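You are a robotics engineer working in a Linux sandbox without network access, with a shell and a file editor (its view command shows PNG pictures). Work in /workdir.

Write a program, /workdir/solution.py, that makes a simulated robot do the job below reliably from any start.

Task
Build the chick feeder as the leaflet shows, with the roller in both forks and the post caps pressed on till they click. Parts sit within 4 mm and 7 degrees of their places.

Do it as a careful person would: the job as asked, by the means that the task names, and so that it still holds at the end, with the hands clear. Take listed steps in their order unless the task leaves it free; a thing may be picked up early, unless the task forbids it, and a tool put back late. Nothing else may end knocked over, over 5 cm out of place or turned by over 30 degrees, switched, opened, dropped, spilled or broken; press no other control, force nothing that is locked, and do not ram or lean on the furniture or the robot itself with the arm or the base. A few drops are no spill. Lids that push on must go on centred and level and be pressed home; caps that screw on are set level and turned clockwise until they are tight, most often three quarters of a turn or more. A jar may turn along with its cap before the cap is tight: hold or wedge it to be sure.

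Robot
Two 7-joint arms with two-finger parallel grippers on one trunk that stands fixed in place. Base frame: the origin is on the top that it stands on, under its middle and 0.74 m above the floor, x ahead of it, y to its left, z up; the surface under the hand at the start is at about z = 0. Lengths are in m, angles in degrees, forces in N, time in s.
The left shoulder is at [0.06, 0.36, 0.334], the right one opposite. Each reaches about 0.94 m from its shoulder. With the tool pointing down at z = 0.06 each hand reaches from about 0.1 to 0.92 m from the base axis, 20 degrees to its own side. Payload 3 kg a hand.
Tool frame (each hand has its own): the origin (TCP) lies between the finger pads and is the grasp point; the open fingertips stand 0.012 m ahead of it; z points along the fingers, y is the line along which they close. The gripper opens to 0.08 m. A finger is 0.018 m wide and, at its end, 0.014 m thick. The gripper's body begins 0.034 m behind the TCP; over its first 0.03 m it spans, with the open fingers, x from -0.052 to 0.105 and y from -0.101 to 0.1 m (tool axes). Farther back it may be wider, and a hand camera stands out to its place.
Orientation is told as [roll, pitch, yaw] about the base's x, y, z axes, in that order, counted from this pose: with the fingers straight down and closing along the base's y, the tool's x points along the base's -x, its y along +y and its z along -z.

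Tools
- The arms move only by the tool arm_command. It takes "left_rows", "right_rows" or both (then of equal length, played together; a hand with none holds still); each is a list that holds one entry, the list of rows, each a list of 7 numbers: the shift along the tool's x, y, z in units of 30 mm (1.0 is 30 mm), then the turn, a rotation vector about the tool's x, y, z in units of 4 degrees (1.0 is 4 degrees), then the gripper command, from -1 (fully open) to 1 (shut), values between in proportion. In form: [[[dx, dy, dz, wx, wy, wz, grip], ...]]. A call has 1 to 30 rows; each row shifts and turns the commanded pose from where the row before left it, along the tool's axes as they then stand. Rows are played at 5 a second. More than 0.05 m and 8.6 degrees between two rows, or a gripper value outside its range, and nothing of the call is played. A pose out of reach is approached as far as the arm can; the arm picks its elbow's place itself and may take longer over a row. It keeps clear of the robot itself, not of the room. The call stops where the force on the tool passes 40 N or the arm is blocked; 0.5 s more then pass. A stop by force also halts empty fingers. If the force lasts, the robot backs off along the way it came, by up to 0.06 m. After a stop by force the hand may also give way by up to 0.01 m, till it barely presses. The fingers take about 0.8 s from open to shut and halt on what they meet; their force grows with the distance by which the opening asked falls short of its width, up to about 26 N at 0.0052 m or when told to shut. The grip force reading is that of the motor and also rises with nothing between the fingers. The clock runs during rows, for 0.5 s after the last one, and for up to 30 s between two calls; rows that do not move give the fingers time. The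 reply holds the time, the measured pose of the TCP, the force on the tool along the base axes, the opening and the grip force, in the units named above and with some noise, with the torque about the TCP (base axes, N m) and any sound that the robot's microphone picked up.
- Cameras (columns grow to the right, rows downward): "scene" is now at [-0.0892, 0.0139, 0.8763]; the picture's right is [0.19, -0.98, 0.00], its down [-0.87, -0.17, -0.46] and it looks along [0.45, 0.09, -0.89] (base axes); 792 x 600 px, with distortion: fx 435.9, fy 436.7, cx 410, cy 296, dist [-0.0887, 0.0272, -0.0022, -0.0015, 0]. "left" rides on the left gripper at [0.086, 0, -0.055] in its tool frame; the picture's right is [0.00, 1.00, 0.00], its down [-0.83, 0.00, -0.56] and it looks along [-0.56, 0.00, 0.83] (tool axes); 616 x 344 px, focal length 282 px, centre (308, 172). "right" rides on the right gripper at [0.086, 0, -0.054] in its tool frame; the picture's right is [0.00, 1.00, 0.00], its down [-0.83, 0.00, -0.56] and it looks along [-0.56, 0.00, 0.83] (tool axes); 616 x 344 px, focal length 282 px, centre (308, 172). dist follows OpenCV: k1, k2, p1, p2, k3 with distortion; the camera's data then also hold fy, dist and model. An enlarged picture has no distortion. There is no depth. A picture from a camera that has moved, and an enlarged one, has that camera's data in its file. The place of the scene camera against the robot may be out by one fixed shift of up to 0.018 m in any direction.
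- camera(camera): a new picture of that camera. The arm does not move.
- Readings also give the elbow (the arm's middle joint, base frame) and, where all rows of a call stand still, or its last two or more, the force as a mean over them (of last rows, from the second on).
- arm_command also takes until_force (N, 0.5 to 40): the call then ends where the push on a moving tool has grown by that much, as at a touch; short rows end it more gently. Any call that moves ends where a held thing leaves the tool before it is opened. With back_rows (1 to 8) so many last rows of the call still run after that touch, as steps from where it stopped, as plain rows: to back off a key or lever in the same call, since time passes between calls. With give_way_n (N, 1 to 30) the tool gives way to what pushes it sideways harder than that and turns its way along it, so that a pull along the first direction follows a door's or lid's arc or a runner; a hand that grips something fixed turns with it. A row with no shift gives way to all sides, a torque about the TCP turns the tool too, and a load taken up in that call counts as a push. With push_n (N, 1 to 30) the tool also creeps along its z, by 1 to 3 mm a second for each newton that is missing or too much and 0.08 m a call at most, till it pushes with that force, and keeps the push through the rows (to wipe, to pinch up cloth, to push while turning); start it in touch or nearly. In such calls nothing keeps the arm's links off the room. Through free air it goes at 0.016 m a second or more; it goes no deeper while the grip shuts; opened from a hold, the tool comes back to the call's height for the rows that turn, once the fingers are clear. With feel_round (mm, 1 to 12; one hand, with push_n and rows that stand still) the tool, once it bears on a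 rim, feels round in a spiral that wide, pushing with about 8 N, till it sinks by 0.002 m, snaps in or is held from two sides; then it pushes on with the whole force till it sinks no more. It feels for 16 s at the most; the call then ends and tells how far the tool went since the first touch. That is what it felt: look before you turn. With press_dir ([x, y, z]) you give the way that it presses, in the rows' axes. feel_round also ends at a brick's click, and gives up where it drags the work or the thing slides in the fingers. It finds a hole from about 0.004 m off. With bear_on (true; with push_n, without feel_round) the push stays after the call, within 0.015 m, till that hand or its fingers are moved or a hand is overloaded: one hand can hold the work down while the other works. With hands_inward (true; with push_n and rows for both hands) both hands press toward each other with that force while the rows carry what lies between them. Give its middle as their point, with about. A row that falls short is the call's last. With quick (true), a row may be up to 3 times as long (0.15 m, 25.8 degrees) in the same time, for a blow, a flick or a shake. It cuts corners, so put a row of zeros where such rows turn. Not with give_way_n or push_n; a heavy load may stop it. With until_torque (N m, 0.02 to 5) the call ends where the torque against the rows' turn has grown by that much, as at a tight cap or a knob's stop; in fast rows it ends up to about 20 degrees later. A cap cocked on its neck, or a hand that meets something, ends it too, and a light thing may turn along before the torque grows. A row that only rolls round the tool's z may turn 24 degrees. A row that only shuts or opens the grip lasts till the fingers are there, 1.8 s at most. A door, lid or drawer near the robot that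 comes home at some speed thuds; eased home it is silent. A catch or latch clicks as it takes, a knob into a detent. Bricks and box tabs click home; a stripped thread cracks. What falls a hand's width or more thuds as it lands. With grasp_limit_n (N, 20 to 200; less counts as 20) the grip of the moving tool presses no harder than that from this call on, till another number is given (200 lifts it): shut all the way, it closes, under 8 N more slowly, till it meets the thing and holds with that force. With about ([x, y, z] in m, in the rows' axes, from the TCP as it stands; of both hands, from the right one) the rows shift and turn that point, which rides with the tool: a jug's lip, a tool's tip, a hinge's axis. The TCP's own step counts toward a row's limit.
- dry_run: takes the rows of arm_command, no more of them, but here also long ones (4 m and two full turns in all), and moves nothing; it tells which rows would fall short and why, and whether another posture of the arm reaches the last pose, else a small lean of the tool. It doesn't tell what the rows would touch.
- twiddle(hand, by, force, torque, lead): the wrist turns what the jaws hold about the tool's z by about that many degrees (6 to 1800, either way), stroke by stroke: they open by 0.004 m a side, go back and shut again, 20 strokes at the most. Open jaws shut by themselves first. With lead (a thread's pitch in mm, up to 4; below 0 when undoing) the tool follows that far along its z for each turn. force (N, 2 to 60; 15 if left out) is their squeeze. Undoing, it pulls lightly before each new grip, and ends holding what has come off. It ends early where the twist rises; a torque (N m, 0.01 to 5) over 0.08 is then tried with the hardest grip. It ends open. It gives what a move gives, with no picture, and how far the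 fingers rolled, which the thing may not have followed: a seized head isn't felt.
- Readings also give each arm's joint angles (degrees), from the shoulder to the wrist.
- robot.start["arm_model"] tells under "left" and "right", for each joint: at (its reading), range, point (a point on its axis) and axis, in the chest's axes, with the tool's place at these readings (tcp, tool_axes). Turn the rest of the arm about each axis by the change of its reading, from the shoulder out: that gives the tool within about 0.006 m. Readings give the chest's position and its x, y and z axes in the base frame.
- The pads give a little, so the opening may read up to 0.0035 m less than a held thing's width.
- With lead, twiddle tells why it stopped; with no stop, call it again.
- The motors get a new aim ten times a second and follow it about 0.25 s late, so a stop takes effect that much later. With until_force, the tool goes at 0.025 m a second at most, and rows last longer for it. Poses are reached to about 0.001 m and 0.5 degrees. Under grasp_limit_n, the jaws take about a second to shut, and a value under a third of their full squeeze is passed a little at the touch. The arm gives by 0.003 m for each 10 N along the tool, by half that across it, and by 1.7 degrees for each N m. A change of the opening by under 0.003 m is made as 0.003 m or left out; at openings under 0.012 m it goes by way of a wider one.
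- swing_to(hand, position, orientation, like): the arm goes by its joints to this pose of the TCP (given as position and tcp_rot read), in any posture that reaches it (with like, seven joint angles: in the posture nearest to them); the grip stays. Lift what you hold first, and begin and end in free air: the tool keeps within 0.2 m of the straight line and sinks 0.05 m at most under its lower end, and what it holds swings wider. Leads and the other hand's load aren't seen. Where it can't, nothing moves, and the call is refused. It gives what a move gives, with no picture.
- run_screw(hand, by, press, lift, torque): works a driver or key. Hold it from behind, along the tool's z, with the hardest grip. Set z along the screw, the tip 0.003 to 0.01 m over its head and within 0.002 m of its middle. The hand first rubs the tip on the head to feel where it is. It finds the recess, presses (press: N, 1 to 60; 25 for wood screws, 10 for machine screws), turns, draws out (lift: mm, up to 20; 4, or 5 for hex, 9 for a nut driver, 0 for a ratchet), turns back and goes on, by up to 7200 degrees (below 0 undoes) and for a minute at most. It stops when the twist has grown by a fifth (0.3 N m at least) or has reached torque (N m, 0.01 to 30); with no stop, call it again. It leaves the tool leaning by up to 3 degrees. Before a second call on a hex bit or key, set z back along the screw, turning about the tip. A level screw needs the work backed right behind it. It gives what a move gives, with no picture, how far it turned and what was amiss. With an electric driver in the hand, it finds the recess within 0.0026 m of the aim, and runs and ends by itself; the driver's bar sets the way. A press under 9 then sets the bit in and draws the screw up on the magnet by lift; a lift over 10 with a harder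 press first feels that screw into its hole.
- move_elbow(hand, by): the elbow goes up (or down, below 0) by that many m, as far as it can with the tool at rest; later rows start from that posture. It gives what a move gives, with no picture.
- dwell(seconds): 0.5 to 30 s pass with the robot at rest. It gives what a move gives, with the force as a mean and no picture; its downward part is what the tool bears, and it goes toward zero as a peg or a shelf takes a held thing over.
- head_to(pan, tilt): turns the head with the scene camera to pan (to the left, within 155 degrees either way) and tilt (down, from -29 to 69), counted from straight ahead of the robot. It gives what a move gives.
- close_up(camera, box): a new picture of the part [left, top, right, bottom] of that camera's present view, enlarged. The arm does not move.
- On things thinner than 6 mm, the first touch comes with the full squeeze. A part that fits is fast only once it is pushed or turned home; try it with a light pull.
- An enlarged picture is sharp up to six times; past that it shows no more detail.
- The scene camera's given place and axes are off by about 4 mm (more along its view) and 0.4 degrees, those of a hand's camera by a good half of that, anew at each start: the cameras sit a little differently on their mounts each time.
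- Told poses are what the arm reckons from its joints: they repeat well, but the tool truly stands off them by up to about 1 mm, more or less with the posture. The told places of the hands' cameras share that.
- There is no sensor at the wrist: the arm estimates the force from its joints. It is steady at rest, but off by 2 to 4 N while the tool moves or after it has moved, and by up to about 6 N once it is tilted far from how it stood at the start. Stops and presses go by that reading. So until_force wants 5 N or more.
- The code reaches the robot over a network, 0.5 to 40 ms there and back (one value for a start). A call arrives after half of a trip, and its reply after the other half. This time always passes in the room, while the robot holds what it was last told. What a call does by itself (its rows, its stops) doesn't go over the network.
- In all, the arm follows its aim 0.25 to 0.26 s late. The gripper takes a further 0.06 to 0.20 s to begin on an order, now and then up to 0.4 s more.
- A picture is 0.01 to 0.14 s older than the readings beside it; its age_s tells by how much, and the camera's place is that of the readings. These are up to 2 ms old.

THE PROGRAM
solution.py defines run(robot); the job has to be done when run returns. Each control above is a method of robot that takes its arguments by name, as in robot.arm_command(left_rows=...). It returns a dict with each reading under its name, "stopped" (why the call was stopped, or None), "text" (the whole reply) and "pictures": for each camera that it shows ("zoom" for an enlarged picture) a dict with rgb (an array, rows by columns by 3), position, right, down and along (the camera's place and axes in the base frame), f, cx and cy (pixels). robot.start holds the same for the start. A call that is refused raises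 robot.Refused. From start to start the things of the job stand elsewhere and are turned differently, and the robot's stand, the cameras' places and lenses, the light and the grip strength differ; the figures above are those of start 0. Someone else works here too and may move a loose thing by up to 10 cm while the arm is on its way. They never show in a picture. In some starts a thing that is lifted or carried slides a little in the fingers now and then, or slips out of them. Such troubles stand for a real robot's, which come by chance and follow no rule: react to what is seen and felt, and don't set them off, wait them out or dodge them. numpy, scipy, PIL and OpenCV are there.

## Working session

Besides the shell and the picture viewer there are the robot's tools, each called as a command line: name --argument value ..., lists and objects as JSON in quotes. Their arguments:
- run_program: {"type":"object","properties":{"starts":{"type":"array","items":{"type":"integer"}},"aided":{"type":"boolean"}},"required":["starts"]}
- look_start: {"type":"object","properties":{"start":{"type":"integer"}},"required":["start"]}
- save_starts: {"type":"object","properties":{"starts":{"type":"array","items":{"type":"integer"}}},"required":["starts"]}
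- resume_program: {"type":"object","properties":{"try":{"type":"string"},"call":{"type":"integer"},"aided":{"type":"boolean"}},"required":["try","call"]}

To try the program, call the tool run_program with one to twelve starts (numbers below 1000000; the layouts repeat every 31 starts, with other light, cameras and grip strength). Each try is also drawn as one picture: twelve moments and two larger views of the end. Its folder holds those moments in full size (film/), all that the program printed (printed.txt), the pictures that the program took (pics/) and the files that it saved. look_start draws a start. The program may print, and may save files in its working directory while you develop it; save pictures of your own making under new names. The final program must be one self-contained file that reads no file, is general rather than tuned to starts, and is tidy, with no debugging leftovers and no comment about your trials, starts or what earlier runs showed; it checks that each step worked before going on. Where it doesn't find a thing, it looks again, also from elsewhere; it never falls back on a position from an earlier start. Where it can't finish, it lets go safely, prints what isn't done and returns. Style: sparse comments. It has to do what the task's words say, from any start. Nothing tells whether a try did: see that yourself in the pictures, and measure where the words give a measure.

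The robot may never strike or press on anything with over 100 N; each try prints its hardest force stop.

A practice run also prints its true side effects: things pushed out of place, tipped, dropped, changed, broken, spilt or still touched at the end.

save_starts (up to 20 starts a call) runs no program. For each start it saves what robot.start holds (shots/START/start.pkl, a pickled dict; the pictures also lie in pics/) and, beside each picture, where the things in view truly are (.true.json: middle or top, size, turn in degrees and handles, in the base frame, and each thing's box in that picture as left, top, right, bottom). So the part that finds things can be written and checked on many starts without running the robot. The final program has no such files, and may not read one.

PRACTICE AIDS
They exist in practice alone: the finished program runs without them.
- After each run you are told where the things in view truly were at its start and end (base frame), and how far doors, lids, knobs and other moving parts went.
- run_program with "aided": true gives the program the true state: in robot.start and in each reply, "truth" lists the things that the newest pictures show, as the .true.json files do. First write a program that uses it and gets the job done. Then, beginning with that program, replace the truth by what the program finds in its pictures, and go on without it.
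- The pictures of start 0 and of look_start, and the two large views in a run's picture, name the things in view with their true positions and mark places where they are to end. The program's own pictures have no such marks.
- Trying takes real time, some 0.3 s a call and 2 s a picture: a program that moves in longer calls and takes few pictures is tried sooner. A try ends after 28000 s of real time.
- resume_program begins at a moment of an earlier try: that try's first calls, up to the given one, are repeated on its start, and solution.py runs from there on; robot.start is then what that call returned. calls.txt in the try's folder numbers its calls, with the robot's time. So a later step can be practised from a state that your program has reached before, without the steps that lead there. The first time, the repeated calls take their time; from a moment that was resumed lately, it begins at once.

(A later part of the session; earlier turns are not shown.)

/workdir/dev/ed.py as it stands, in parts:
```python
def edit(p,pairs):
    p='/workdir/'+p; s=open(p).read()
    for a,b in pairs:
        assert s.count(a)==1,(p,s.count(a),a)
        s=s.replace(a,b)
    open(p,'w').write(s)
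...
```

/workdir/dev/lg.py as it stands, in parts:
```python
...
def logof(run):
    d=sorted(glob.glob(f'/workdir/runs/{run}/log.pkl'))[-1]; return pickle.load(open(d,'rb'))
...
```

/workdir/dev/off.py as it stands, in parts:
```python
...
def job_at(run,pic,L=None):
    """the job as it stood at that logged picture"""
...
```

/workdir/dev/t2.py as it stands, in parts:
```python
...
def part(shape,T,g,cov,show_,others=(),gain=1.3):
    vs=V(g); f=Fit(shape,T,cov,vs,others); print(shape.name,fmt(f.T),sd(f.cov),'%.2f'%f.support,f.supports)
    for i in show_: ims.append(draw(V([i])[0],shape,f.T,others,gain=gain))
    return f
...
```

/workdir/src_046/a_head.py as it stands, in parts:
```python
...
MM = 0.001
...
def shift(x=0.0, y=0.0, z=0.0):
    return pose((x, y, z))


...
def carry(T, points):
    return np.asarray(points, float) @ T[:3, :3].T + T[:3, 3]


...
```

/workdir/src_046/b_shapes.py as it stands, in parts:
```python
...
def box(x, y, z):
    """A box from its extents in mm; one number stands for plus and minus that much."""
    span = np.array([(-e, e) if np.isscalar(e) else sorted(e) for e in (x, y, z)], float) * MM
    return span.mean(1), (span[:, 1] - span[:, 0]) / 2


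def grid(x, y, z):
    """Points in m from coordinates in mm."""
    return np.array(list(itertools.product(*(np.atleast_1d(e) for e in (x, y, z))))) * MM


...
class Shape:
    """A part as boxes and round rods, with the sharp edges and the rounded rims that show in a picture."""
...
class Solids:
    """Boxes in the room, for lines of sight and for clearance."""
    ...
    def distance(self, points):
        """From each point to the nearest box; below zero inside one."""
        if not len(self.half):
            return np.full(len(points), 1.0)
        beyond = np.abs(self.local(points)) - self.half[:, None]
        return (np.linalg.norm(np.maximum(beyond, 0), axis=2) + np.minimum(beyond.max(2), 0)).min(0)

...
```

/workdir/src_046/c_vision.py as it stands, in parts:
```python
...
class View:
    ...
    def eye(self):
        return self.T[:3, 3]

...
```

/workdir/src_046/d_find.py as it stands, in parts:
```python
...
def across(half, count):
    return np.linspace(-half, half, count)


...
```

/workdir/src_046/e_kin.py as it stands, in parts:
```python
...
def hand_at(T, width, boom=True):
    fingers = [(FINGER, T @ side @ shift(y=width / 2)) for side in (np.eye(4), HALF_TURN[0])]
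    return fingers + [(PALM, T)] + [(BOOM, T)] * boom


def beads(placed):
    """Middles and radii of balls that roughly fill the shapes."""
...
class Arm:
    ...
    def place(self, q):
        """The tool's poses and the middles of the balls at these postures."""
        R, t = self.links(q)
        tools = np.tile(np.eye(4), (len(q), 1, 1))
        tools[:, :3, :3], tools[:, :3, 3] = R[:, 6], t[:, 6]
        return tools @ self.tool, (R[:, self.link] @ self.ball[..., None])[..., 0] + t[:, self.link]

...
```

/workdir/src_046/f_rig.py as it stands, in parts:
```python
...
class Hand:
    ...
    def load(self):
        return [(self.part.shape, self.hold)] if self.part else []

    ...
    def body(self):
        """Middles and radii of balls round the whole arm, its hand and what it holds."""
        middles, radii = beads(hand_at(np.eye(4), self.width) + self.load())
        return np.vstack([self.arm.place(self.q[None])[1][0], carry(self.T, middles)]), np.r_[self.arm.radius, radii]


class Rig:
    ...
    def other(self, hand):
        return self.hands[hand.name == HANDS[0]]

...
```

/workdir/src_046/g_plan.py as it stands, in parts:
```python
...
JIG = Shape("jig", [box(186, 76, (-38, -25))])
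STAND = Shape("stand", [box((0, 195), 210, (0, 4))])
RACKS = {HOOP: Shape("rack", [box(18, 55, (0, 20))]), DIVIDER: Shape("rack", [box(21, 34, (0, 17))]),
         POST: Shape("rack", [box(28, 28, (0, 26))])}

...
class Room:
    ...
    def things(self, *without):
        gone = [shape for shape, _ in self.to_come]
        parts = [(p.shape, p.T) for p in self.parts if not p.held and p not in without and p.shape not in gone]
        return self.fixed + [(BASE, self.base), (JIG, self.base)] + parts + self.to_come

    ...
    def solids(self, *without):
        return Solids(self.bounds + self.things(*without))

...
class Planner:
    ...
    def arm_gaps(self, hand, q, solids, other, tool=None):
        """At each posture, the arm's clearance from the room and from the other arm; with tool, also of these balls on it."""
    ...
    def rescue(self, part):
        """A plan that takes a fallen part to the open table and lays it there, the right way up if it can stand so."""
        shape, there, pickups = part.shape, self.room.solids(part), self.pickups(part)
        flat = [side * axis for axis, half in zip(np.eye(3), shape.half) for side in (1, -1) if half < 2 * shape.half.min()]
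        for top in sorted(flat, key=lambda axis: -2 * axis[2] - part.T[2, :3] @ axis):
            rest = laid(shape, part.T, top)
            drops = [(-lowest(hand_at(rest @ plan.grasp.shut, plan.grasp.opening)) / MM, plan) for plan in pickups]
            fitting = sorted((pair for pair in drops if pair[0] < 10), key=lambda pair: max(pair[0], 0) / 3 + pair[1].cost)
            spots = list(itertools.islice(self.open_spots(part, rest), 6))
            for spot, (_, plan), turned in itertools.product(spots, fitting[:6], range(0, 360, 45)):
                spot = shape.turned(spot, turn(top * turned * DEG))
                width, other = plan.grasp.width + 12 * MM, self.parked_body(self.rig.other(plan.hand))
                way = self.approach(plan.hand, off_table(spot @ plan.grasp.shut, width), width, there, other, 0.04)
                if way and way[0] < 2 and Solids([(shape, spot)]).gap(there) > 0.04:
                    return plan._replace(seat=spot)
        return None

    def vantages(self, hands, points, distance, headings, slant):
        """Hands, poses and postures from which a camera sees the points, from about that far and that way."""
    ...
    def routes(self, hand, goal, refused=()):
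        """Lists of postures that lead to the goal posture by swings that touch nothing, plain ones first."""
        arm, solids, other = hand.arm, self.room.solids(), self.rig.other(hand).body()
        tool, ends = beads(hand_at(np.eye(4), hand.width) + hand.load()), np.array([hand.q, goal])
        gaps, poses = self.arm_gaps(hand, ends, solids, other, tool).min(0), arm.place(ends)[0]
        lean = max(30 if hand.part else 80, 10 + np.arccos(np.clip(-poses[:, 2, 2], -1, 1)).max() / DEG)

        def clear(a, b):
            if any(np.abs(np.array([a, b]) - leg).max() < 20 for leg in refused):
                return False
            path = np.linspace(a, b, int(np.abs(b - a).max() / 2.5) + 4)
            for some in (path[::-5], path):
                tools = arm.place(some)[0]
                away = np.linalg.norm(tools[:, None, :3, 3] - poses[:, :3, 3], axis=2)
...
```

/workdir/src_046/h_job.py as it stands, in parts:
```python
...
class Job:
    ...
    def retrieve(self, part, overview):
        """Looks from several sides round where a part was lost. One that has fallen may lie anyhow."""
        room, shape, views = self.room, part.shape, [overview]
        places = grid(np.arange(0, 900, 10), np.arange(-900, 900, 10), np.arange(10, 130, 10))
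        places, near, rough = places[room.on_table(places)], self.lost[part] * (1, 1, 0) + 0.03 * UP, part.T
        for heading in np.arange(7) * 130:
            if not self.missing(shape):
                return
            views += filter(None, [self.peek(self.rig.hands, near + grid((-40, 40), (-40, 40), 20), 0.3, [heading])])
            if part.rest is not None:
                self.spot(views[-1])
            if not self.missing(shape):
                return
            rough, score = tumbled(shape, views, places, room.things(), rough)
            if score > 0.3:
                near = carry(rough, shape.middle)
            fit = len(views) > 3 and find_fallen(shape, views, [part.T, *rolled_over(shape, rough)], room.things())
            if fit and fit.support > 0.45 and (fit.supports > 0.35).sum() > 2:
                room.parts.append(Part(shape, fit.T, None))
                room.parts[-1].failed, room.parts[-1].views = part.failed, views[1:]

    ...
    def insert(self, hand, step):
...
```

```bash
cd /workdir && awk '/no hoop was found/{f=1} f' runs/046_start141/log.txt | cut -c1-280 | head -40; cat runs/046_start141/calls.txt | sed -n 222,262p | cut -c1-200
```

```text
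  !! Trouble no hoop was found that can be taken
  RETRIEVE hoop pic 141 [415.0 -290.5 3.0][0.0 -3.3 90.0] None
  #370 t=532 swing l {} [385.5 -145.2 446.4] F [1.6, 1.1, 1.7] w 0.0177  ['posture off 11: [48.7, 4.9, 20.6, 101.1, -41.6, 77.7, 81.0] vs [ 59.   5.  10. 101. -41.  77.  80.]']
  tumbled 2 0.81 [421.8 -289.5 3.9][-7.1 -6.2 92.5] err[1.1 0.1 -0.8] tilt 6
  #375 t=543 swing l {} [373.2 -282.6 87.4] F [-3.1, 10.4, 10.0] w 0.0085 stopped (left hand): the force on the tool passed its limit at 46 N (the readings are from after the ['stops so far: 1, the hardest at 46 N', 'posture off 92: [43.5, 56.2, 22.9, 72.5, 2.3, 64.5, -88.2] vs [
  !! Trouble the left arm was stopped on its way
  #376 t=545 swing l {} [580.8 23.7 391.4] F [1.2, 0.1, 1.3] w 0.0103  ['stops so far: 1, the hardest at 46 N']
  #377 t=547 swing l {} [450.1 359.8 600.2] F [0.7, -0.4, 0.9] w 0.0103  ['stops so far: 1, the hardest at 46 N']
  RETRIEVE hoop pic 149 [415.0 -290.5 3.0][0.0 -3.3 90.0] None
  #385 t=554 swing l {} [385.7 -144.9 446.7] F [-1.3, 1.7, 0.1] w 0.0103  ['stops so far: 1, the hardest at 46 N']
  #386 t=556 swing l {} [333.1 -292.6 243.9] F [1.3, -1.7, 2.6] w 0.0103  ['stops so far: 1, the hardest at 46 N']
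  tumbled 2 0.84 [425.8 -291.4 7.0][14.6 -6.7 -90.0] err[-0.3 1.0 1.2] tilt 6
  #388 t=561 swing l {} [342.1 -281.1 151.0] F [0.3, -0.4, 2.3] w 0.0103  ['stops so far: 1, the hardest at 46 N']
  #389 t=563 swing l {} [353.3 -271.8 89.9] F [3.5, 0.0, 26.3] w 0.0103  ['stops so far: 1, the hardest at 46 N']
  #390 t=567 swing l {} [479.8 -327.7 238.8] F [0.2, -0.6, 0.4] w 0.0103  ['stops so far: 1, the hardest at 46 N']
  tumbled 3 0.55 [427.4 -288.6 11.6][20.5 -5.6 -88.9] err[-12.5 15.4 -3.6] tilt 12
  #392 t=571 swing l {} [369.0 -279.6 201.4] F [1.1, 0.0, 0.9] w 0.0103  ['stops so far: 1, the hardest at 46 N']
  #393 t=574 swing l {} [425.1 -204.1 271.5] F [0.1, 0.9, 2.2] w 0.0103  ['stops so far: 1, the hardest at 46 N']
  tumbled 4 0.41 [426.5 -288.9 11.1][18.0 -5.8 -88.9] err[-11.4 14.4 -3.5] tilt 12
  fallen hoop pic 151 views 4 0.39 [0.66 0.69 0.11 0.14] [415.7 -291.7 2.4][-0.7 6.6 90.1] err[-7.9 12.8 -9.9] tilt 12 cpu 1.9
  #395 t=580 swing l {} [461.3 -147.5 152.6] F [0.7, -2.0, 1.7] w 0.0103  ['stops so far: 1, the hardest at 46 N']
  #396 t=582 swing l {} [340.1 -325.6 270.9] F [0.8, 0.5, 1.9] w 0.0103  ['stops so far: 1, the hardest at 46 N']
  tumbled 5 0.25 [366.1 -260.5 27.8][83.0 -69.6 95.1] err[-9.0 37.3 -30.1] tilt 12
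  fallen hoop pic 152 views 5 0.27 [0.08 0.06 0.38 0.33 0.60] [415.5 -291.1 7.0][1.6 -7.3 98.0] err[-5.3 2.0 -5.4] tilt 12 cpu 2.3
  #398 t=591 swing l {} [413.0 -247.8 206.7] F [0.1, -0.8, 1.8] w 0.0103  ['stops so far: 1, the hardest at 46 N']
  #399 t=594 swing l {} [466.8 -158.7 155.6] F [-1.0, -2.1, 1.8] w 0.0103  ['stops so far: 1, the hardest at 46 N']
  #400 t=596 swing l {} [506.2 -310.4 253.4] F [1.0, 1.0, 1.3] w 0.0103  ['stops so far: 1, the hardest at 46 N']
  tumbled 6 0.29 [361.7 -256.3 33.1][83.7 -60.7 92.1] err[-13.4 39.9 -24.3] tilt 12
  fallen hoop pic 153 views 6 0.30 [0.06 0.05 0.42 0.27 0.55 0.57] [417.8 -292.8 11.2][1.9 -7.2 95.8] err[-3.0 0.4 -1.2] tilt 12 cpu 2.7
  #402 t=604 swing l {} [664.5 -62.7 398.0] F [1.1, -0.1, 1.4] w 0.0103  ['stops so far: 1, the hardest at 46 N']
  #403 t=606 swing l {} [487.6 -103.3 375.4] F [0.2, 0.4, 2.4] w 0.0103  ['stops so far: 1, the hardest at 46 N']
  #404 t=607 swing l {} [384.3 -206.1 271.5] F [1.0, -1.4, 1.9] w 0.0103  ['stops so far: 1, the hardest at 46 N']
  tumbled 7 0.39 [428.7 -302.2 92.6][169.6 14.7 -85.6] err[-3.8 8.1 -13.1] tilt 12
  fallen hoop pic 154 views 7 0.49 [0.06 0.03 0.65 0.82 0.58 0.62 0.70] [414.0 -293.7 11.9][10.0 -7.1 95.3] err[-0.1 0.3 -1.2] tilt 12 cpu 3.2
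  REVIEWED t=607 pic 155 [('post', '[373 380 3]'), ('post', '[374 305 3]'), ('roller', '[550 360 13]'), ('cap', '[305 -406 0]'), ('cap', '[120 -195 0]')] missing []
#405 t=607 PICK hoop right cost 1.3 tool [0.0 0.0 93.7][0.0 -0.0 -90.0] part [414.0 -293.7 11.9][10.0 -7.1 95.3]
  #406 t=616 swing l {} [449.6 359.7 600.5] F [0.0, 0.7, 1.9] w 0.0103  ['stops so far: 1, the hardest at 46 N']
  #407 t=617 arm_c r {} [449.8 -359.9 600.3] F [0.2, 0.2, 1.0] w 0.0228  ['stops so far: 1, the hardest at 46 N']
  #408 t=619 swing r {} [431.5 -303.6 188.2] F [0.4, -0.2, 0.0] w 0.0228  ['stops so far: 1, the hardest at 46 N']
  sight pic 155 0.65 0.57 [0.07 -0.19 0.05][-0.23 -0.06 -0.06] err[-0.1 0.3 -1.1] tilt 12
222 311.8 s arm_command
223 313.1 s arm_command
224 315.7 s arm_command
225 317.6 s swing_to
226 319.6 s swing_to
227 319.6 s camera
228 319.7 s close_up
229 319.9 s close_up
230 320.0 s close_up
231 320.1 s close_up
232 320.2 s close_up
233 320.3 s close_up
234 326.0 s swing_to
235 328.7 s swing_to
236 328.7 s camera
237 347.6 s swing_to
238 349.2 s swing_to
239 350.3 s swing_to
240 350.3 s camera
241 358.3 s swing_to
242 361.4 s swing_to
243 361.4 s camera
244 366.9 s swing_to
245 368.7 s swing_to
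246 368.8 s camera
247 372.0 s swing_to
248 374.6 s swing_to
249 374.6 s camera
250 381.9 s swing_to
251 384.9 s swing_to
252 384.9 s camera
253 391.5 s swing_to
254 391.5 s camera
255 394.8 s swing_to
256 397.6 s swing_to
257 397.7 s camera
258 401.4 s swing_to
259 401.5 s camera
260 406.0 s swing_to
261 406.0 s camera
262 411.0 s swing_to
```

```bash
cd /workdir/dev && cat > t73.py <<'EOF'
from t56 import *
run,pic=sys.argv[1].split(':'); L=logof(run); j=job_at(run,int(pic),L); P=j.planner
near=np.array(eval(sys.argv[2]))*MM
print([(s.name,np.round(T[:3,3]*1000)) for s,T in j.room.things()])
pts=near+grid((-40,40),(-40,40),20); print(pts, j.room.solids().distance(pts))
for hd in (0,130,260,30,160):
    t=time.time(); print(hd,[(h.name,np.round(T[:3,3]*1000)) for h,T,q in itertools.islice(P.vantages(j.rig.hands,pts,0.3,[hd],34),2)],'%.1f'%(time.time()-t))
EOF
python t73.py 046_start141:91 "(420,-292,52)"; sed -n '/^class Solids/,/^def /p' ../src/b_shapes.py
```

```text
[('leaflet', array([573., -74.,   0.])), ('stand', array([573., -74.,   0.])), ('rack', array([ 280., -299.,    0.])), ('rack', array([ 280., -249.,    0.])), ('rack', array([ 416., -290.,    0.])), ('rack', array([ 415., -245.,    0.])), ('rack', array([ 416., -378.,    0.])), ('rack', array([ 416., -334.,    0.])), ('rack', array([ 416., -422.,    0.])), ('rack', array([373., 380.,   0.])), ('rack', array([374., 305.,   0.])), ('fixture', array([419., 234.,   0.])), ('fixture', array([251., 234.,   0.])), ('base', array([385., -10.,  38.])), ('jig', array([385., -10.,  38.])), ('trough', array([386.,  -9.,  31.])), ('divider', array([385.,  15.,  34.])), ('divider', array([386., -33.,  34.])), ('hoop', array([ 385., -105.,   16.])), ('hoop', array([ 416., -378.,    4.])), ('hoop', array([ 416., -334.,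    4.])), ('hoop', array([ 416., -422.,    4.])), ('post', array([373., 380.,   3.])), ('post', array([374., 305.,   3.])), ('roller', array([550., 360.,  13.])), ('cap', array([ 305., -406.,    0.])), ('cap', array([ 120., -195.,    0.]))]
[[ 0.38  -0.332  0.072]
 [ 0.38  -0.252  0.072]
 [ 0.46  -0.332  0.072]
 [ 0.46  -0.252  0.072]] [0.004 0.052 0.003 0.052]
0 [('left', array([ 338., -292.,  266.])), ('left', array([ 338., -292.,  266.]))] 0.1
130 [('left', array([ 476., -354.,  219.])), ('left', array([ 462., -358.,  226.]))] 3.6
260 [('left', array([ 435., -211.,  266.])), ('left', array([ 434., -211.,  266.]))] 0.1
30 [('left', array([ 349., -333.,  266.])), ('left', array([ 349., -333.,  266.]))] 0.1
160 [('left', array([ 503., -312.,  246.])), ('left', array([ 491., -318.,  239.]))] 4.5
class Solids:
    """Boxes in the room, for lines of sight and for clearance."""

    def __init__(self, placed=()):
        blocks = [(T @ frame, half) for shape, T in placed for frame, half in shape.blocks]
        self.axes = np.array([T[:3, :3] for T, _ in blocks]).reshape(-1, 3, 3)
        self.middle = np.array([T[:3, 3] for T, _ in blocks]).reshape(-1, 3)
        self.half = np.array([half for _, half in blocks]).reshape(-1, 3)

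    def local(self, points):
        return (points[None] - self.middle[:, None]) @ self.axes

    def hide(self, eye, points, grow=0.0):
        """Which of the points cannot be seen from the eye."""
        start = self.local(eye[None])
        way = self.local(points) - start
        way[np.abs(way) < 1e-9] = 1e-9
        half = self.half[:, None] + grow
        near, far = (-half - start) / way, (half - start) / way
        enter, leave = np.minimum(near, far).max(2), np.maximum(near, far).min(2)
        return ((enter < leave) & (enter < 1) & (leave > 0)).any(0)

    def distance(self, points):
        """From each point to the nearest box; below zero inside one."""
        if not len(self.half):
            return np.full(len(points), 1.0)
        beyond = np.abs(self.local(points)) - self.half[:, None]
        return (np.linalg.norm(np.maximum(beyond, 0), axis=2) + np.minimum(beyond.max(2), 0)).min(0)

    def gap(self, other):
        """A lower bound of the distance between two sets of boxes."""
        between = other.middle[None] - self.middle[:, None]
        reach = np.linalg.norm(self.half, axis=1)[:, None] + np.linalg.norm(other.half, axis=1)
        rough = np.linalg.norm(between, axis=2) - reach
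        i, j = np.nonzero(rough < 0.06)
        if not len(i):
            return 0.06
        A, B = self.axes[i].transpose(0, 2, 1), other.axes[j].transpose(0, 2, 1)
        crossed = unit(np.cross(A[:, :, None], B[:, None]).reshape(-1, 9, 3) + 1e-9)
        ways = np.concatenate([A, B, crossed], 1)
        gaps = (np.abs(ways @ between[i, j, :, None]) - np.abs(ways @ self.axes[i]) @ self.half[i, :, None]
                - np.abs(ways @ other.axes[j]) @ other.half[j, :, None])
        return min(gaps.max(1).min(), 0.06)
```

```bash
cd /workdir && cat src/d_find.py
```

```text
# ---------------------------------------------------------------- finding things by colour

def across(half, count):
    return np.linspace(-half, half, count)


def tinted(hue_from, hue_to, least, most):
    """A test for a range of hues and saturations."""
    def test(rgb):
        hue, saturation, value = cv2.split(cv2.cvtColor(rgb, cv2.COLOR_RGB2HSV))
        return ((hue - hue_from) % 360 <= hue_to - hue_from) & (saturation >= least) & (saturation <= most) & (value > 12)
    return test


def green_wire(rgb):
    green = 1 - (rgb[..., ::2].max(2) + 2) / (rgb[..., 1] + 2)
    wire = green > np.clip(0.2 + cv2.morphologyEx(green, cv2.MORPH_OPEN, np.ones((13, 13))), 0.06, 0.42)
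    return cv2.dilate(cv2.erode(np.uint8(wire), np.ones((3, 3))), np.ones((5, 5)))


class Looks:
    """A thing's tint, points of it that show the tint, and its usual pose but for a turn and a level shift."""

    def __init__(self, tint, core, rest):
        self.tint, self.rest = tint, rest
        self.core = core[np.argsort(np.linalg.norm(core - np.median(core, axis=0), axis=1))]


TABLE_TINT = tinted(140, 205, 0.18, 0.9)
FIXTURE_TINT = tinted(15, 60, 0.4, 1)
LYING_POST_TINT = tinted(15, 31, 0.4, 1)  # its upper side mirrors the light
BEYOND_WOOD_TINT = tinted(43, 64, 0.68, 1)  # a yellow that the wood does not reach in the shade
RACK_DEPTH = Shape("racks", [box(2000, 2000, (0, 19))])
LOOKS = {
    BASE: Looks(tinted(28, 66, 0.12, 1), np.vstack([grid(across(160, 9), (-50, 0, 50), 0), grid((-179, 179), (-69, 0, 69), -26)]),
                shift(z=BASE_HEIGHT)),
    LEAFLET: Looks(tinted(0, 360, 0, 0.28), np.vstack([grid(0, across(203, 15), 6), grid(0, (-204, 204), (40, 80, 120))]),
                   spin(y=29)),
    TROUGH: Looks(tinted(0, 360, 0, 0.2), grid(across(114, 11), (-22, 0, 22), 40), np.eye(4)),
    DIVIDER: Looks(tinted(43, 64, 0.5, 1), grid(0, across(22, 5), (17, 30, 43, 55)), shift(z=4 * MM)),
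    HOOP: Looks(green_wire, np.vstack([along(a, b, 9 * MM) for a, b, _ in HOOP.rods])[2:-2], shift(z=3.7 * MM)),
    POST: Looks(tinted(15, 41, 0.72, 1), grid((-10, 10), (-10, 10), (26, 50, 75, 100, 122, 142)), shift(z=3 * MM)),
    ROLLER: Looks(tinted(38, 62, 0.14, 0.85), grid(across(124, 11), (-7, 0, 7), 3), shift(z=15 * MM)),
    CAP: Looks(tinted(-20, 19, 0.55, 1), grid(across(14, 3), across(14, 3), (3, 16)), np.eye(4)),
}
OPENINGS = {  # the way that an opening faces, points in it and points beside it
    POST: [((s, 0, 0), grid(14 * s, (-2, 0, 2), (123, 126, 129)), grid(14 * s, (-2, 0, 2), (95, 103, 111))) for s in (-1, 1)],
    CAP: [(-UP, *(np.vstack([along(a, b, r * MM / 2) for a, b in rectangle(r, r, -0.5)]) for r in (11.5, 15.2)))],
}


def resting_doubt(shape, T, mm):
    """The covariance of a resting thing's pose whose place is known to that many mm. A hoop leans in its holes."""
    radius = np.hypot(*np.ptp(carry(T, shape.corners), axis=0)[:2]) / 2 / MM
    degrees = (0.3, 2.5 if shape is HOOP else 0.3, min(mm / radius / DEG, 8.0))
    return spread((mm, mm, 1.5 if shape is ROLLER else 0.5), degrees, spin(z=heading_of(T)))


def tumbled_doubt(shape, T, mm):
    """The same for a thing that lies anyhow."""
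    arm = lever(T[:3, 3] - carry(T, shape.middle))
    return arm @ spread(mm, np.minimum(np.min(mm) * MM / shape.radii / DEG, 8), T) @ arm.T


def halo(shape):
    """Pairs of points round a resting shape, of which one at least lies outside its outline in any picture."""
    if shape is LEAFLET:
        return np.vstack([grid(-12, across(200, 7), 0), grid((0, 25, 50), (-225, 225), 0)])[:, None]
    points = carry(LOOKS[shape].rest, np.vstack([shape.corners, LOOKS[shape].core]))
    low, high = points.min(0), points.max(0)
    ring = np.array([xy for xy in itertools.product(across(1, 5), repeat=2) if np.abs(xy).max() == 1])
    ring = (low + high)[:2] / 2 + ring * ((high - low)[:2] / 2 + np.clip(np.max(high - low) / 25, 7 * MM, 15 * MM))
    return np.array([[(x, y, z) for z in (low[2], high[2])] for x, y in ring])


def guesses(shape, view, marks, allowed):
    """Poses at which the shape would cover its tint in the picture, the best first."""
    rest = LOOKS[shape].rest
    core, around = carry(rest, LOOKS[shape].core), halo(shape)
    size = np.linalg.norm(np.ptp(core[:, :2], axis=0))
    step = np.clip(size / 50, 2 * MM, 6 * MM)
    spots = view.at_height(np.argwhere(marks > 0)[:, ::-1], core[0, 2])
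    cells = np.unique(np.rint(spots[allowed(spots)] / step) @ (1, 1j, 0))
    spots = np.column_stack([cells.real, cells.imag, np.zeros(len(cells))]) * step
    found, marks = [], cv2.GaussianBlur(marks.astype(np.float32), (0, 0), 1.0)
    for yaw in np.arange(0, 360, np.clip(3 * step / size / DEG, 3, 10)):
        T = spin(z=yaw) @ shift(*-core[0, :2])
        points = carry(T, core)
        near = spots[view.read(marks, spots[:, None] + points[::4]).mean(1) > 0.1]
        score = view.read(marks, near[:, None] + points).mean(1)
        score -= (view.read(marks, near[:, None, None] + carry(T, around)).min(2) > 0).mean(1)
        T = T @ rest
        found += [(score[i], near[i], T) for i in np.flatnonzero(score > 0.25)]
    found.sort(key=lambda entry: -entry[0])
    spots, left = np.array([spot for _, spot, _ in found]), np.ones(len(found), bool)
    while left.any():
        score, spot, T = found[left.argmax()]
        near = left & (np.linalg.norm(spots - spot, axis=1) < max(0.022, size / 5))
        spot = np.mean([found[i][1] for i in np.flatnonzero(near) if found[i][2] is T and found[i][0] > score - 0.02], axis=0)
        left &= ~near
        if allowed(carry(shift(*spot) @ T, shape.corners)).mean() > 0.7:
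            yield shift(*spot) @ T


def tinge(shape, T, view, marks):
    """The share of the thing that shows its tint, of what can be seen of it."""
    seen = view.read(marks, carry(T, LOOKS[shape].core))
    return (seen > 0).sum() / max((seen != 0).sum(), 0.3 * len(seen))


def find(shape, view, allowed, others=(), most=1):
    """Fits of the things of that shape that the picture shows resting as usual where allowed, the best first."""
    marks, fits = view.marks(LOOKS[shape].tint), []
    cover = list(others) + [(RACK_DEPTH, np.eye(4))] * (shape in (DIVIDER, HOOP, POST))
    doubt = 3 + np.hypot(*np.ptp(carry(LOOKS[shape].rest, shape.corners), axis=0)[:2]) / MM / 60
    for T in itertools.islice(guesses(shape, view, marks, allowed), 2 * most + 1):
        for yaw in range(0, 180, 30) if shape is POST else (0,):
            cov = resting_doubt(shape, T, doubt) + spread((0, 0, 9 if shape is BASE else 1.4), 0)
            fit = Fit(shape, T @ spin(z=yaw), cov, [view], cover, tries=int(30 * doubt))
            fit.tinge = tinge(shape, fit.T, view, marks)
            fits.append(fit)
    found, taken = [], [(other, T) for other, T in others if other in LOOKS]
    for fit in sorted(fits, key=lambda f: -f.support * f.tinge):
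        middle, body, alike = carry(fit.T, shape.middle), Solids([(shape, fit.T)]), [t for t in taken if t[0] is shape]
        twice = body.gap(Solids(alike)) < 0 or any(np.linalg.norm(carry(T, shape.middle) - middle) < 0.022 for _, T in alike)
        if fit.tinge > 0.7 and fit.support > 0.38 and not twice and body.gap(Solids(taken)) > -6 * MM:
            found.append(fit)
            taken.append((shape, fit.T))
    return found[:most]


def fresh_marks(shape, view, others):
    """The marks of a shape's tint, but 0 where a known thing could hide it or has that tint itself."""
    marks = view.marks(LOOKS[shape].tint)
    if shape is POST:
        marks = np.maximum(marks, view.marks(LYING_POST_TINT))
    if shape is DIVIDER:
        marks = np.where(view.covered(others), view.marks(BEYOND_WOOD_TINT), marks)
    fresh = marks.astype(np.float32)
    for thing in others:
        covered = view.covered([thing])
        fresh[covered & ((marks < 0) | (marks[covered].sum() > 0))] = 0
    return cv2.GaussianBlur(fresh, (0, 0), 2 * MM * view.f / view.eye[2])


def tumbled(shape, views, places, others, hint):
    """The pose, however turned, at one of the places, in which the thing best suits the marks of its tint, and how well."""
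    def votes(points):
        return np.mean([view.read(image, points) for view, image in zip(views, marks)], axis=0)

    marks, noise, count = [fresh_marks(shape, view, others) for view in views], np.random.default_rng(0), 3000
    core = np.vstack([along(a, b, 9 * MM) for a, b, _ in HOOP.rods]) if shape is HOOP else LOOKS[shape].core
    centre = np.where(np.ptp(core, axis=0) > 0, shape.middle, core[0])
    core = (2 * core - core.min(0) - core.max(0)) / np.maximum(np.ptp(core, axis=0), MM)
    points = np.vstack([core * (shape.half - 3 * MM), core[np.abs(core).max(1) > 0.99] * (shape.half + 5 * MM)])
    weights = np.where(np.arange(len(points)) < len(core), 1, -0.5) / len(core)
    turns = Rotation.from_quat(noise.normal(size=(count, 4))).as_matrix()
    middles = np.resize(places[np.argsort(-votes(places))[:150]], (count, 3))
    middles -= (turns @ points[noise.integers(len(core), size=count), :, None])[..., 0]
    middles[0], turns[0] = carry(hint, centre), hint[:3, :3]
    for stride in np.geomspace(0.02, 0.001, 16):
        placed = middles[:, None] + points @ turns.transpose(0, 2, 1)
        scores = votes(placed) @ weights + 10 * np.minimum(placed[:, :len(core), 2].min(1), 0)
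        best = np.resize(np.argsort(-scores)[:100], count)
        change = noise.normal(size=(count, 6)) * np.linspace(0, stride, count)[:, None]
        middles, turns = middles[best] + change[:, :3], turns[best] @ turn(change[:, 3:] / shape.radii)
    if shape is TROUGH and turns[0, 2, 2] < 0:
        turns[0] = turns[0] * (1, -1, -1)
    return pose(middles[0], turns[0]) @ shift(*-centre), votes(middles[0] + points[:len(core)] @ turns[0].T).mean()


def rolled_over(shape, T):
    """Poses that give much the same outline as T."""
    spindle, _, thin = np.eye(3)[np.argsort(-shape.half)]
    return [shape.turned(T, turn(spindle * roll * DEG) @ turn(thin * np.pi * (roll >= 180))) for roll in range(0, 360, 30)]


def contrasts(shape, T, views, others):
    """How much the shape's opening differs in colour from the stuff beside it, in the pictures that face it."""
    found = []
    for view, (outward, inside, beside) in itertools.product(views, OPENINGS[shape]):
        points = carry(T, np.vstack([inside, beside]))
        facing = T[:3, :3] @ outward @ unit(view.eye - points[0]) > 0.25
        if facing and view.shows(view.project(points)[0]).all() and not Solids(view.blockers + others).hide(view.eye, points).any():
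            hollow, solid = np.median(view.read(view.rgb, points).reshape(2, -1, 3), axis=1) + 5
            found.append(np.linalg.norm(hollow - solid) / np.linalg.norm(solid))
    return sorted(found)


def find_fallen(shape, views, starts, others):
    """The best fit of a thing that lies anyhow, from pictures taken on several sides, or None."""
    def best_of(poses, mm):
        fits = [Fit(shape, T, tumbled_doubt(shape, T, mm), views, others) for T in poses]
        fits = [fit for fit in fits if min(Solids([(shape, fit.T)]).gap(alike), lowest([(shape, fit.T)])) > -6 * MM]
        return max(fits, key=lambda fit: (fit.support - 0.2) * fit.extent * (4 + fit.T[2, 2]), default=None)

    alike = Solids([thing for thing in others if thing[0] is shape])
    best = best_of(starts, 4 + 4 * np.eye(3)[shape.half.argmax()])
    if best and shape is DIVIDER:
        return best_of([shape.turned(best.T, spin(x=x)) for x in range(0, 360, 90)], 4)
    if best and shape is POST:
        poses = [shape.turned(best.T, spin(x=x, z=z)) for x in (0, 180) for z in (0, 90)]
        scores = [sum(contrasts(shape, T, views, others)[-2:]) for T in poses]
        return best_of([poses[np.argmax(scores)]], 1.5) if max(scores) > 0.4 else None
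    if best and shape is CAP:
        poses = [best.T, shape.turned(best.T, spin(x=180))]
        scores = [sum(np.array(contrasts(shape, T, views, others)) - 0.25) for T in poses]
        return best_of([poses[np.argmax(scores)]], 1.5) if np.ptp(scores) > 0.12 else None
    return best


def colour_balance(view, base):
    """Gains that give the base's top the hue 48 and the table the hue 168."""
    points = carry(base, grid(across(160, 21), (-52, 52), 0))
    points = points[view.shows(view.project(points)[0]) & ~Solids(view.blockers).hide(view.eye, points)]
    wood = np.median(view.read(view.rgb, points), axis=0)
    table = view.rgb[view.marks(TABLE_TINT) > 0].mean(0)
    red, blue = np.linalg.solve([wood[::2] * (0.8, 0.2), table[::2] * (-0.2, 1)], [wood[1], 0.8 * table[1]])
    return np.clip([red, 1, blue], 0.7, 1.4)


def table_top(view):
    """The least and the greatest x and y of the table."""
    painted = cv2.morphologyEx(np.uint8(view.marks(TABLE_TINT) > 0), cv2.MORPH_OPEN, np.ones((9, 9)))
    _, labels, stats, _ = cv2.connectedComponentsWithStats(painted)
    large = 1 + np.flatnonzero(stats[1:, cv2.CC_STAT_AREA] > 0.03 * stats[1:, cv2.CC_STAT_AREA].max())
    spots = view.at_height(np.argwhere(np.isin(labels, large))[::7, ::-1], 0.0)[:, :2]
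    return spots.min(0), spots.max(0)


def fixtures(view, things, allowed):
    """Low boxes over the brown blocks on the table that are none of the known things."""
    view = copy.copy(view)
    view.blockers = view.blockers + things
    marks = view.marks(FIXTURE_TINT)
    brown = np.uint8(marks > 0) & cv2.erode(np.uint8(marks != 0), np.ones((5, 5)))
    count, labels = cv2.connectedComponents(cv2.morphologyEx(brown, cv2.MORPH_OPEN, np.ones((5, 5))))
    found = []
    for label in range(1, count):
        spots = view.at_height(np.argwhere(labels == label)[:, ::-1], 0.015)
        (x, y), (length, width), angle = cv2.minAreaRect(np.float32(spots[:, :2] / MM))
        if allowed(spots).all() and length * width > 60 and len(spots) > 60:
            found.append((Shape("fixture", [box(length / 2 + 2, width / 2 + 2, (0, 19))]), shift(x * MM, y * MM) @ spin(z=angle)))
    return found
```

```bash
cd /workdir && cat dev/t68.py | head -30; for f in runs/0{2[4-9],3[0-4],38,44,46}_start*/log.txt; do if grep -q "slipped out" $f; then echo "$(dirname $f | cut -c6-) built $(grep -c BUILT $f): $(grep -B1 'slipped out' $f | grep -v '^--' | sed 's/.*Dropped the \([a-z]*\).*/<\1>/; s/ *#[0-9]* t=[0-9]* \([a-z_]*\) . \({[^}]*}\) \(\[[^]]*\]\).*/\1\2\3/' | cut -c1-60| tr '\n' ' ')"; fi; done
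```

```text
import re,glob,numpy as np,collections
sup=collections.defaultdict(list)
for f in sorted(glob.glob('/workdir/runs/0{27,29,32,33,34,38,44}*/log.txt'.replace('{27,29,32,33,34,38,44}','[234][0-9]'))):
    run=f.split('/')[-2]
    if run[:3] not in ('027','029','032','033','034','038','044'): continue
    ev=[]; name=None; first=False; n=0
    for l in open(f):
        m=re.search(r'PICK (\w+)',l)
        if m: name=m[1]; first=True; n+=1
        if 'Dropped' in l: ev.append('%d:%s OUT'%(n,name))
        m=re.search(r'measure pic \d+ sup \[(.*?)\] \[(.*?)\] dhold \[(.*?)\]\[(.*?)\].*?(err\[(.*?)\])?( tilt \d+)?$',l.strip())
        if m:
            d=np.array(m[3].split(),float); a=np.array(m[4].split(),float); s=max(map(float,m[2].split()))
            e=re.search(r'err\[(.*?)\]',l); e=np.array(e[1].split(),float) if e else np.zeros(3)
            if len(m[1].split())==2: sup[name].append((s,np.linalg.norm(e)))
            if np.linalg.norm(d)>3.5 or np.linalg.norm(a)>5 or (first and np.linalg.norm(e)>3.5): ev.append('%d:%s d%.0f a%.0f e%.0f s%.0f'%(n,name,np.linalg.norm(d),np.linalg.norm(a),np.linalg.norm(e),s))
            first=False
    if ev: print(run,' | '.join(ev[:7]))
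for k,v in sup.items():
    v=np.array(v); print(k,len(v),np.percentile(v[v[:,1]<3,0],[0,1,5,50]),'bad',np.sort(v[v[:,1]>=3,0])[:14])
027_start3 built 13: arm_c{}[169.3 181.7 51.2] <roller> 
027_start7 built 13: arm_c{}[376.0 530.1 172.0] <post> 
032_start25 built 13: arm_c{}[374.2 504.3 222.3] <post> 
033_start82 built 13: arm_c{}[375.1 404.4 167.1] <post> 
034_start70 built 13: swing{}[276.0 86.5 129.8] <trough> 
034_start75 built 13: arm_c{}[374.6 105.4 165.8] <post> 
034_start78 built 0: swing{}[319.7 -64.9 149.0] <trough> 
038_start100 built 13: arm_c{}[198.2 -212.9 102.1] <cap> 
038_start101 built 7: swing{}[392.3 -24.2 174.8] <hoop> 
038_start110 built 13: arm_c{}[373.9 306.0 165.8] <post> 
044_start121 built 13: swing{}[151.9 -122.1 146.1] <divider> 
044_start125 built 13: arm_c{}[184.1 154.2 109.5] <trough> 
044_start132 built 13: arm_c{}[508.4 314.7 98.6] <roller> arm_c{}[278.8 -151.2 140.4] <divider> arm_c{}[279.9 -153.6 141.7] <divider> 
046_start140 built 2: swing{}[230.0 -349.8 143.8] <divider> 
046_start141 built 13: arm_c{}[414.9 -295.8 126.4] <hoop> 
```

```bash
cd /workdir && python - <<'EOF'
import sys; sys.path.insert(0,'dev')
from ed import *
edit('src/h_job.py',[("near + grid((-40, 40), (-40, 40), 20), 0.3","near + grid(across(35, 4), across(35, 4), 20), 0.3")])
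edit('src/g_plan.py',[
('''STAND = Shape("stand", [box((0, 195), 210, (0, 4))])
''','''STAND = Shape("stand", [box((0, 195), 210, (0, 4))])
UNSEEN = Shape("unseen", [box(2000, 2000, (-200, 0))])
'''),
('''        arm, solids, other = hand.arm, self.room.solids(), self.rig.other(hand).body()
        tool, ends = beads(hand_at(np.eye(4), hand.width) + hand.load()), np.array([hand.q, goal])
        gaps, poses = self.arm_gaps(hand, ends, solids, other, tool).min(0), arm.place(ends)[0]
''','''        arm, other, ends = hand.arm, self.rig.other(hand).body(), np.array([hand.q, goal])
        tool, poses = beads(hand_at(np.eye(4), hand.width) + hand.load()), arm.place(ends)[0]
        low = min((carry(T, tool[0])[:, 2] - tool[1]).min() for T in poses)
        floor = UNSEEN, shift(z=np.clip(low - 0.06, 0, 0.13))  # things may have been moved, so no way dips without need
        solids = Solids(self.room.bounds + self.room.things() + [floor])
        gaps = self.arm_gaps(hand, ends, solids, other, tool).min(0)
'''),
('''        flat = [side * axis for axis, half in zip(np.eye(3), shape.half) for side in (1, -1) if half < 2 * shape.half.min()]
        for top in sorted(flat, key=lambda axis: -2 * axis[2] - part.T[2, :3] @ axis):
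''','''        on_edge = shape.half > 2 * shape.half.min()
        for top in sorted([*np.eye(3), *-np.eye(3)], key=lambda axis: 9 * abs(on_edge @ axis) - 2 * axis[2] - part.T[2, :3] @ axis):
'''),
])
EOF
dev/build.sh dev/dbg.py; cd dev; cat t58.py | head -30; python t58.py 046_start140:62; for s in 114 118 120 133; do echo == $s; grep -E "DROP|tumbled|fallen|RETRIEVE" ../runs/045_start$s/log.txt | cut -c1-170 | uniq | awk '/DROP/{n=0} n++<9' | tail -12; done
```

```text
from t56 import *
for a in sys.argv[1:]:
    run,pic=a.split(':'); j,part,step,L=setup(run,int(pic)); P=j.planner; t=time.time()
    print(a,part.shape.name,fmt(part.T),len(P.pickups(part)),'%.1fs'%(time.time()-t))
    for k in range(3):
        t=time.time(); pl=P.plan(part,j.seats(step),step.hover) or P.relay(part,j.seats(step),step.hover)
        if pl: print('   plan',show_(pl),pl.then and show_(pl.then),'%.1fs'%(time.time()-t)); break
        t1=time.time(); pl=P.rescue(part)
        print('   rescue',pl and show_(pl),pl and fmt(pl.seat),'%.1fs %.1fs'%(t1-t,time.time()-t1))
        if not pl: break
        part.T=pl.seat
046_start140:62 divider [ 166.8 -352.6   32.2] [-70.9  -0.5 -89.2] 7 2.0s
   rescue right 12.8 [-0.   -2.69 48.93] [  0.  -25.9  90. ] [ 190. -600.    0.] [  0.     0.   -44.56] 3.7s 3.7s
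   plan right 5.4 [ 0.    0.   53.92] [  0.  15. -90.] None 0.8s
== 114
  RETRIEVE cap pic 95 [215.2 -24.0 -0.9][-0.2 0.0 -65.4] None
  tumbled 2 0.91 [217.7 -24.1 4.3][18.7 -10.4 -67.0] err[-1.6 -0.8 3.7] tilt 0
  tumbled 3 0.92 [215.9 -25.0 2.0][-5.9 -11.6 -67.1] err[0.0 -0.0 1.7] tilt 0
  DROP cap 0.67 [336.2 -22.9 206.0][2.0 -0.6 -81.1]
  RETRIEVE cap pic 108 [216.5 -22.0 -0.0][0.0 -0.3 -64.9] None
  tumbled 2 0.98 [338.7 -20.7 40.9][81.1 -29.2 11.9] err[3.9 -6.6 -4.9] tilt 0
  tumbled 3 0.80 [339.6 -23.0 49.8][62.4 -5.8 -84.2] err[-4.3 -0.3 7.0] tilt 0
  tumbled 4 0.79 [338.9 -21.8 52.4][-22.6 -73.5 38.6] err[-5.4 -1.1 7.8] tilt 0
  fallen cap pic 110 views 4 0.42 [0.67 0.40 0.28 0.27] [338.5 -22.5 53.0][-10.6 -67.1 17.9] err[-5.8 -0.4 9.4] tilt 0 cpu 2.0
  tumbled 5 0.79 [339.2 -22.3 52.4][-0.6 -73.3 12.8] err[-5.2 -1.1 8.0] tilt 0
  fallen cap pic 111 views 5 0.39 [0.67 0.41 0.28 0.26 0.28] [338.4 -22.4 53.0][-10.7 -67.5 18.5] err[-5.9 -0.4 9.4] tilt 0 cpu 2.6
  tumbled 6 0.70 [339.9 -22.8 49.3][-5.6 -64.5 10.2] err[-4.2 -0.4 6.1] tilt 0
== 118
  tumbled 5 0.38 [403.2 37.7 12.7][40.6 23.8 -151.7] err[2.4 -50.9 -30.1] tilt 0
  fallen divider pic 67 views 5 0.30 [0.26 0.23 0.14 0.49 0.33] [381.2 76.6 20.8][50.3 -12.7 23.1] err[2.2 -46.5 -24.2] tilt 0 cpu 2.5
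  tumbled 6 0.33 [403.0 37.6 12.4][40.4 23.7 -152.0] err[2.3 -51.0 -30.4] tilt 0
  DROP cap 0.61 [336.4 -47.6 169.6][12.4 5.1 -67.6]
  RETRIEVE cap pic 167 [100.2 -177.6 -0.1][0.1 -0.0 -36.8] None
  tumbled 2 0.96 [320.4 -46.7 17.6][-10.8 63.7 -4.2] err[-10.5 -1.6 12.6] tilt 0
  tumbled 3 0.90 [328.8 -45.4 14.0][83.7 -0.2 93.1] err[-1.3 -0.9 6.0] tilt 0
  tumbled 4 0.91 [338.8 -43.0 20.6][-167.1 9.9 105.5] err[-1.8 -1.0 2.9] tilt 0
  fallen cap pic 169 views 4 0.71 [0.68 0.75 0.63 0.78] [338.2 -44.7 1.0][-0.1 -0.5 -76.5] err[-0.8 -0.7 1.0] tilt 0 cpu 2.1
  RETRIEVE cap pic 180 [190.2 79.6 0.0][0.1 -0.0 13.5] None
  tumbled 2 0.89 [193.0 79.5 2.6][-1.0 -21.5 12.6] err[-0.2 -1.0 1.9] tilt 0
  tumbled 3 0.84 [189.0 78.5 -0.3][-2.0 7.6 12.5] err[0.1 -0.9 -0.4] tilt 0
== 120
  tumbled 2 0.85 [253.9 695.6 140.2][-130.5 23.4 177.0] err[-126.8 664.1 38.9] tilt 48
  tumbled 3 0.54 [333.4 -230.4 60.2][169.8 -28.1 -1.7] err[66.7 -35.9 2.1] tilt 0
  tumbled 4 0.29 [341.6 -31.5 88.0][120.1 -25.3 33.4] err[-26.4 -58.0 -9.1] tilt 48
  fallen divider pic 38 views 4 0.39 [0.39 0.39 0.00 0.47] [345.3 -55.0 52.7][-14.4 -52.6 -156.7] err[-18.3 -61.8 -14.3] tilt 48 cpu 1.6
  tumbled 5 0.42 [364.4 8.8 64.7][-49.9 2.2 -88.5] err[-0.5 -0.3 -0.6] tilt 48
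  fallen divider pic 39 views 5 0.81 [0.76 0.81 0.00 0.00 0.85] [364.9 8.2 64.0][48.2 -0.3 90.2] err[-0.5 -0.9 -0.7] tilt 48 cpu 1.8
  DROP cap 0.50 [276.6 -123.3 150.8][0.7 3.9 -124.9]
  RETRIEVE cap pic 106 [86.6 -134.5 -1.2][-0.1 -0.0 -160.7] None
  tumbled 2 0.97 [277.8 -37.1 23.8][98.9 -19.3 -33.9] err[-8.8 -4.7 13.5] tilt 0
  tumbled 3 0.90 [278.8 -39.5 20.6][-168.8 -17.2 -37.7] err[-0.0 0.3 3.2] tilt 0
  tumbled 4 0.90 [278.9 -39.5 20.7][-169.2 -17.2 -37.4] err[0.0 0.3 3.2] tilt 0
  fallen cap pic 108 views 4 0.71 [0.71 0.77 0.62 0.75] [282.3 -39.8 0.4][0.3 0.2 146.1] err[0.3 0.3 0.4] tilt 0 cpu 2.2
== 133
  tumbled 3 0.52 [452.1 729.7 25.9][-108.7 41.5 -157.3] err[60.3 874.7 -6.0] tilt 90
  tumbled 4 0.23 [454.3 732.8 20.7][-103.7 43.4 -155.8] err[62.2 877.0 -9.3] tilt 90
  fallen divider pic 40 views 4 0.27 [0.08 0.46 0.00 0.00] [252.2 -196.2 32.5][-86.3 -9.3 -89.9] err[1.2 54.1 1.4] tilt 0 cpu 1.8
  tumbled 5 0.09 [306.7 118.5 55.4][-136.0 23.5 177.8] err[-93.7 266.0 11.3] tilt 90
  fallen divider pic 41 views 5 0.30 [0.41 0.19 0.00 0.00 0.00] [328.3 79.3 20.7][29.8 -34.2 -108.1] err[-89.0 265.2 16.6] tilt 90 cpu 1.1
  tumbled 6 -0.03 [430.0 -170.1 17.6][-51.0 -1.8 82.0] err[-0.4 0.4 10.9] tilt 90
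  DROP cap 0.72 [294.6 -123.9 205.9][-0.3 0.6 -9.7]
  RETRIEVE cap pic 121 [63.1 -71.1 -0.0][-0.1 0.1 -57.1] None
  tumbled 2 0.96 [140.4 -193.1 17.9][88.1 -72.4 133.4] err[4.2 5.9 9.0] tilt 180
  tumbled 3 0.93 [141.5 -190.8 18.8][-161.1 -0.5 -136.1] err[0.5 0.1 1.3] tilt 180
  tumbled 4 0.92 [142.0 -190.6 19.1][-162.0 -1.9 -137.0] err[0.7 0.2 1.6] tilt 180
  fallen cap pic 123 views 4 0.72 [0.65 0.73 0.72 0.78] [143.4 -192.6 18.0][-178.8 -1.1 -136.3] err[0.4 0.2 0.0] tilt 180 cpu 2.2
```

```bash
cd /workdir && python - <<'EOF'
import sys; sys.path.insert(0,'dev')
from ed import *
edit('src/g_plan.py',[("for spot, (_, plan), turned in itertools.product(spots, fitting[:6], range(0, 360, 45)):","for (_, plan), spot, turned in itertools.product(fitting[:6], spots, range(0, 360, 45)):")])
EOF
dev/build.sh dev/dbg.py; cd dev; python t58.py 046_start140:62; cd ..; python dev/lg.py 045_start114 3 0.6 108 109 110 111 112 113; cat dev/t52.py dev/fall.py
```

```text
046_start140:62 divider [ 166.8 -352.6   32.2] [-70.9  -0.5 -89.2] 7 1.6s
   rescue right 12.8 [-0.   -2.69 48.93] [  0.  -25.9  90. ] [ 190. -600.    0.] [  0.     0.   -44.56] 3.1s 2.9s
   plan right 5.4 [ 0.    0.   53.92] [  0.  15. -90.] None 0.6s
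from fall import *
import time
for run in sys.argv[1:]:
    for c in cases(run,int(os.environ.get('MOST',9))):
        shape,views,others,j=c['shape'],c['views'],c['others'],c['job']; t=time.time()
        if os.environ.get('SH') and shape.name not in os.environ['SH']: continue
        sc=[(c['last'],0)]
        for k in range(2,len(views)+1): sc.append(tumbled(shape,views[:k],c['places'],others,sc[-1][0]))
        sc.pop(0)
        f=find_fallen(shape,views,[c['last'],*rolled_over(shape,sc[-1][0])],others)
        if not f: print(run,shape.name,'None'); continue
        print(run,shape.name,['%.2f %.0f'%(s,np.linalg.norm(carry(T,shape.middle)-c['truth']['centre'])*1000) for T,s in sc],'%.2f'%f.support,np.round(f.supports,2),err(c,f.T),'%.1fs'%(time.time()-t))
        if os.environ.get('NOPLAN'): continue
        part=Part(shape,f.T,None); j.room.parts.append(part); step=next(s for s in j.steps if s.shape is shape and not s.part); t=time.time()
        for h in j.rig.hands: h.T,h.q=h.park; h.part=None
        def show_(pl): return '%s %.1f %s'%(pl.hand.name,pl.cost,fmt(pl.grasp.T@POINTING_DOWN))
        pl=j.planner.plan(part,j.seats(step),step.hover) or j.planner.relay(part,j.seats(step),step.hover)
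        print('    ',pl and show_(pl),pl and pl.then and show_(pl.then),'%.1fs'%(time.time()-t))
from off import *
NAMES={'trough':'feed trough','hoop':'wire hoop','divider':'trough divider','post':'forked post','roller':'guard roller','cap':'post cap'}
def pT(s):
    a=[float(x) for x in re.findall(r'-?\d+\.\d+',s)]; return shift(*np.array(a[:3])/1000)@spin(*a[3:6])
def cases(run,most=9):
    d=sorted(glob.glob(f'/workdir/runs/{run}/log.pkl'))[-1][:-7]; L=logof(run); out=[]; txt=open(d+'log.txt').read().split('\n'); fresh=False
    for i,l in enumerate(txt):
        if 'Dropped' in l or 'Moved' in l: fresh=True
        m=re.match(r'  RETRIEVE (\w+) pic (\d+) (\[.*\]) ',l)
        if not m or not fresh or len(out)>=most: continue
        fresh=False; sh=SH[m[1]]; k=int(m[2]); j=job_at(run,k,L)
        v=viewof(L[k-7]); v.sharpen([viewof(e) for e in L[k-6:k]],2.5); j.anchor(v); v.blockers+=[t for t in j.room.fixed if t[0] is LEAFLET]
        views=[v]
        while k<len(L) and L[k]['tag'].startswith('retrieve') and L[k]['cam']!='scene' and len(views)<4: views.append(viewof(L[k])); k+=1
        tr=[x for e in L[int(m[2])-7:k] for x in e['truth'] or [] if x['name']==NAMES[m[1]]]; last=pT(m[3])
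        known=[carry(T,s.middle) for s,T in j.room.things() if s is sh]
        tr=[x for x in tr if all(np.linalg.norm(x['centre']-c)>0.01 for c in known)]
        places=grid(np.arange(0,900,10),np.arange(-900,900,10),np.arange(10,130,10)); places=places[j.room.on_table(places)]
        out.append(dict(run=run,shape=sh,views=views,others=j.room.things(),last=last,truth=tr[-1] if tr else None,places=places,job=j))
    return out
def err(c,T):
    x=c['truth']; return 'none' if x is None else 'err %s tilt %.0f/%s'%(np.round((carry(T,c['shape'].middle)-x['centre'])*1000,1),np.arccos(np.clip(T[2,2],-1,1))/DEG,x['tilt'])
def crop(v,im,p,r=0.17,size=(330,250)):
    px,d=v.project(p); h=v.f*r/d; M=np.array([[size[0]/2/h,0,0],[0,size[0]/2/h,0]]); M[:,2]=np.array(size)/2-px*size[0]/2/h
    return cv2.warpAffine(im,M,size,flags=cv2.INTER_AREA)
```

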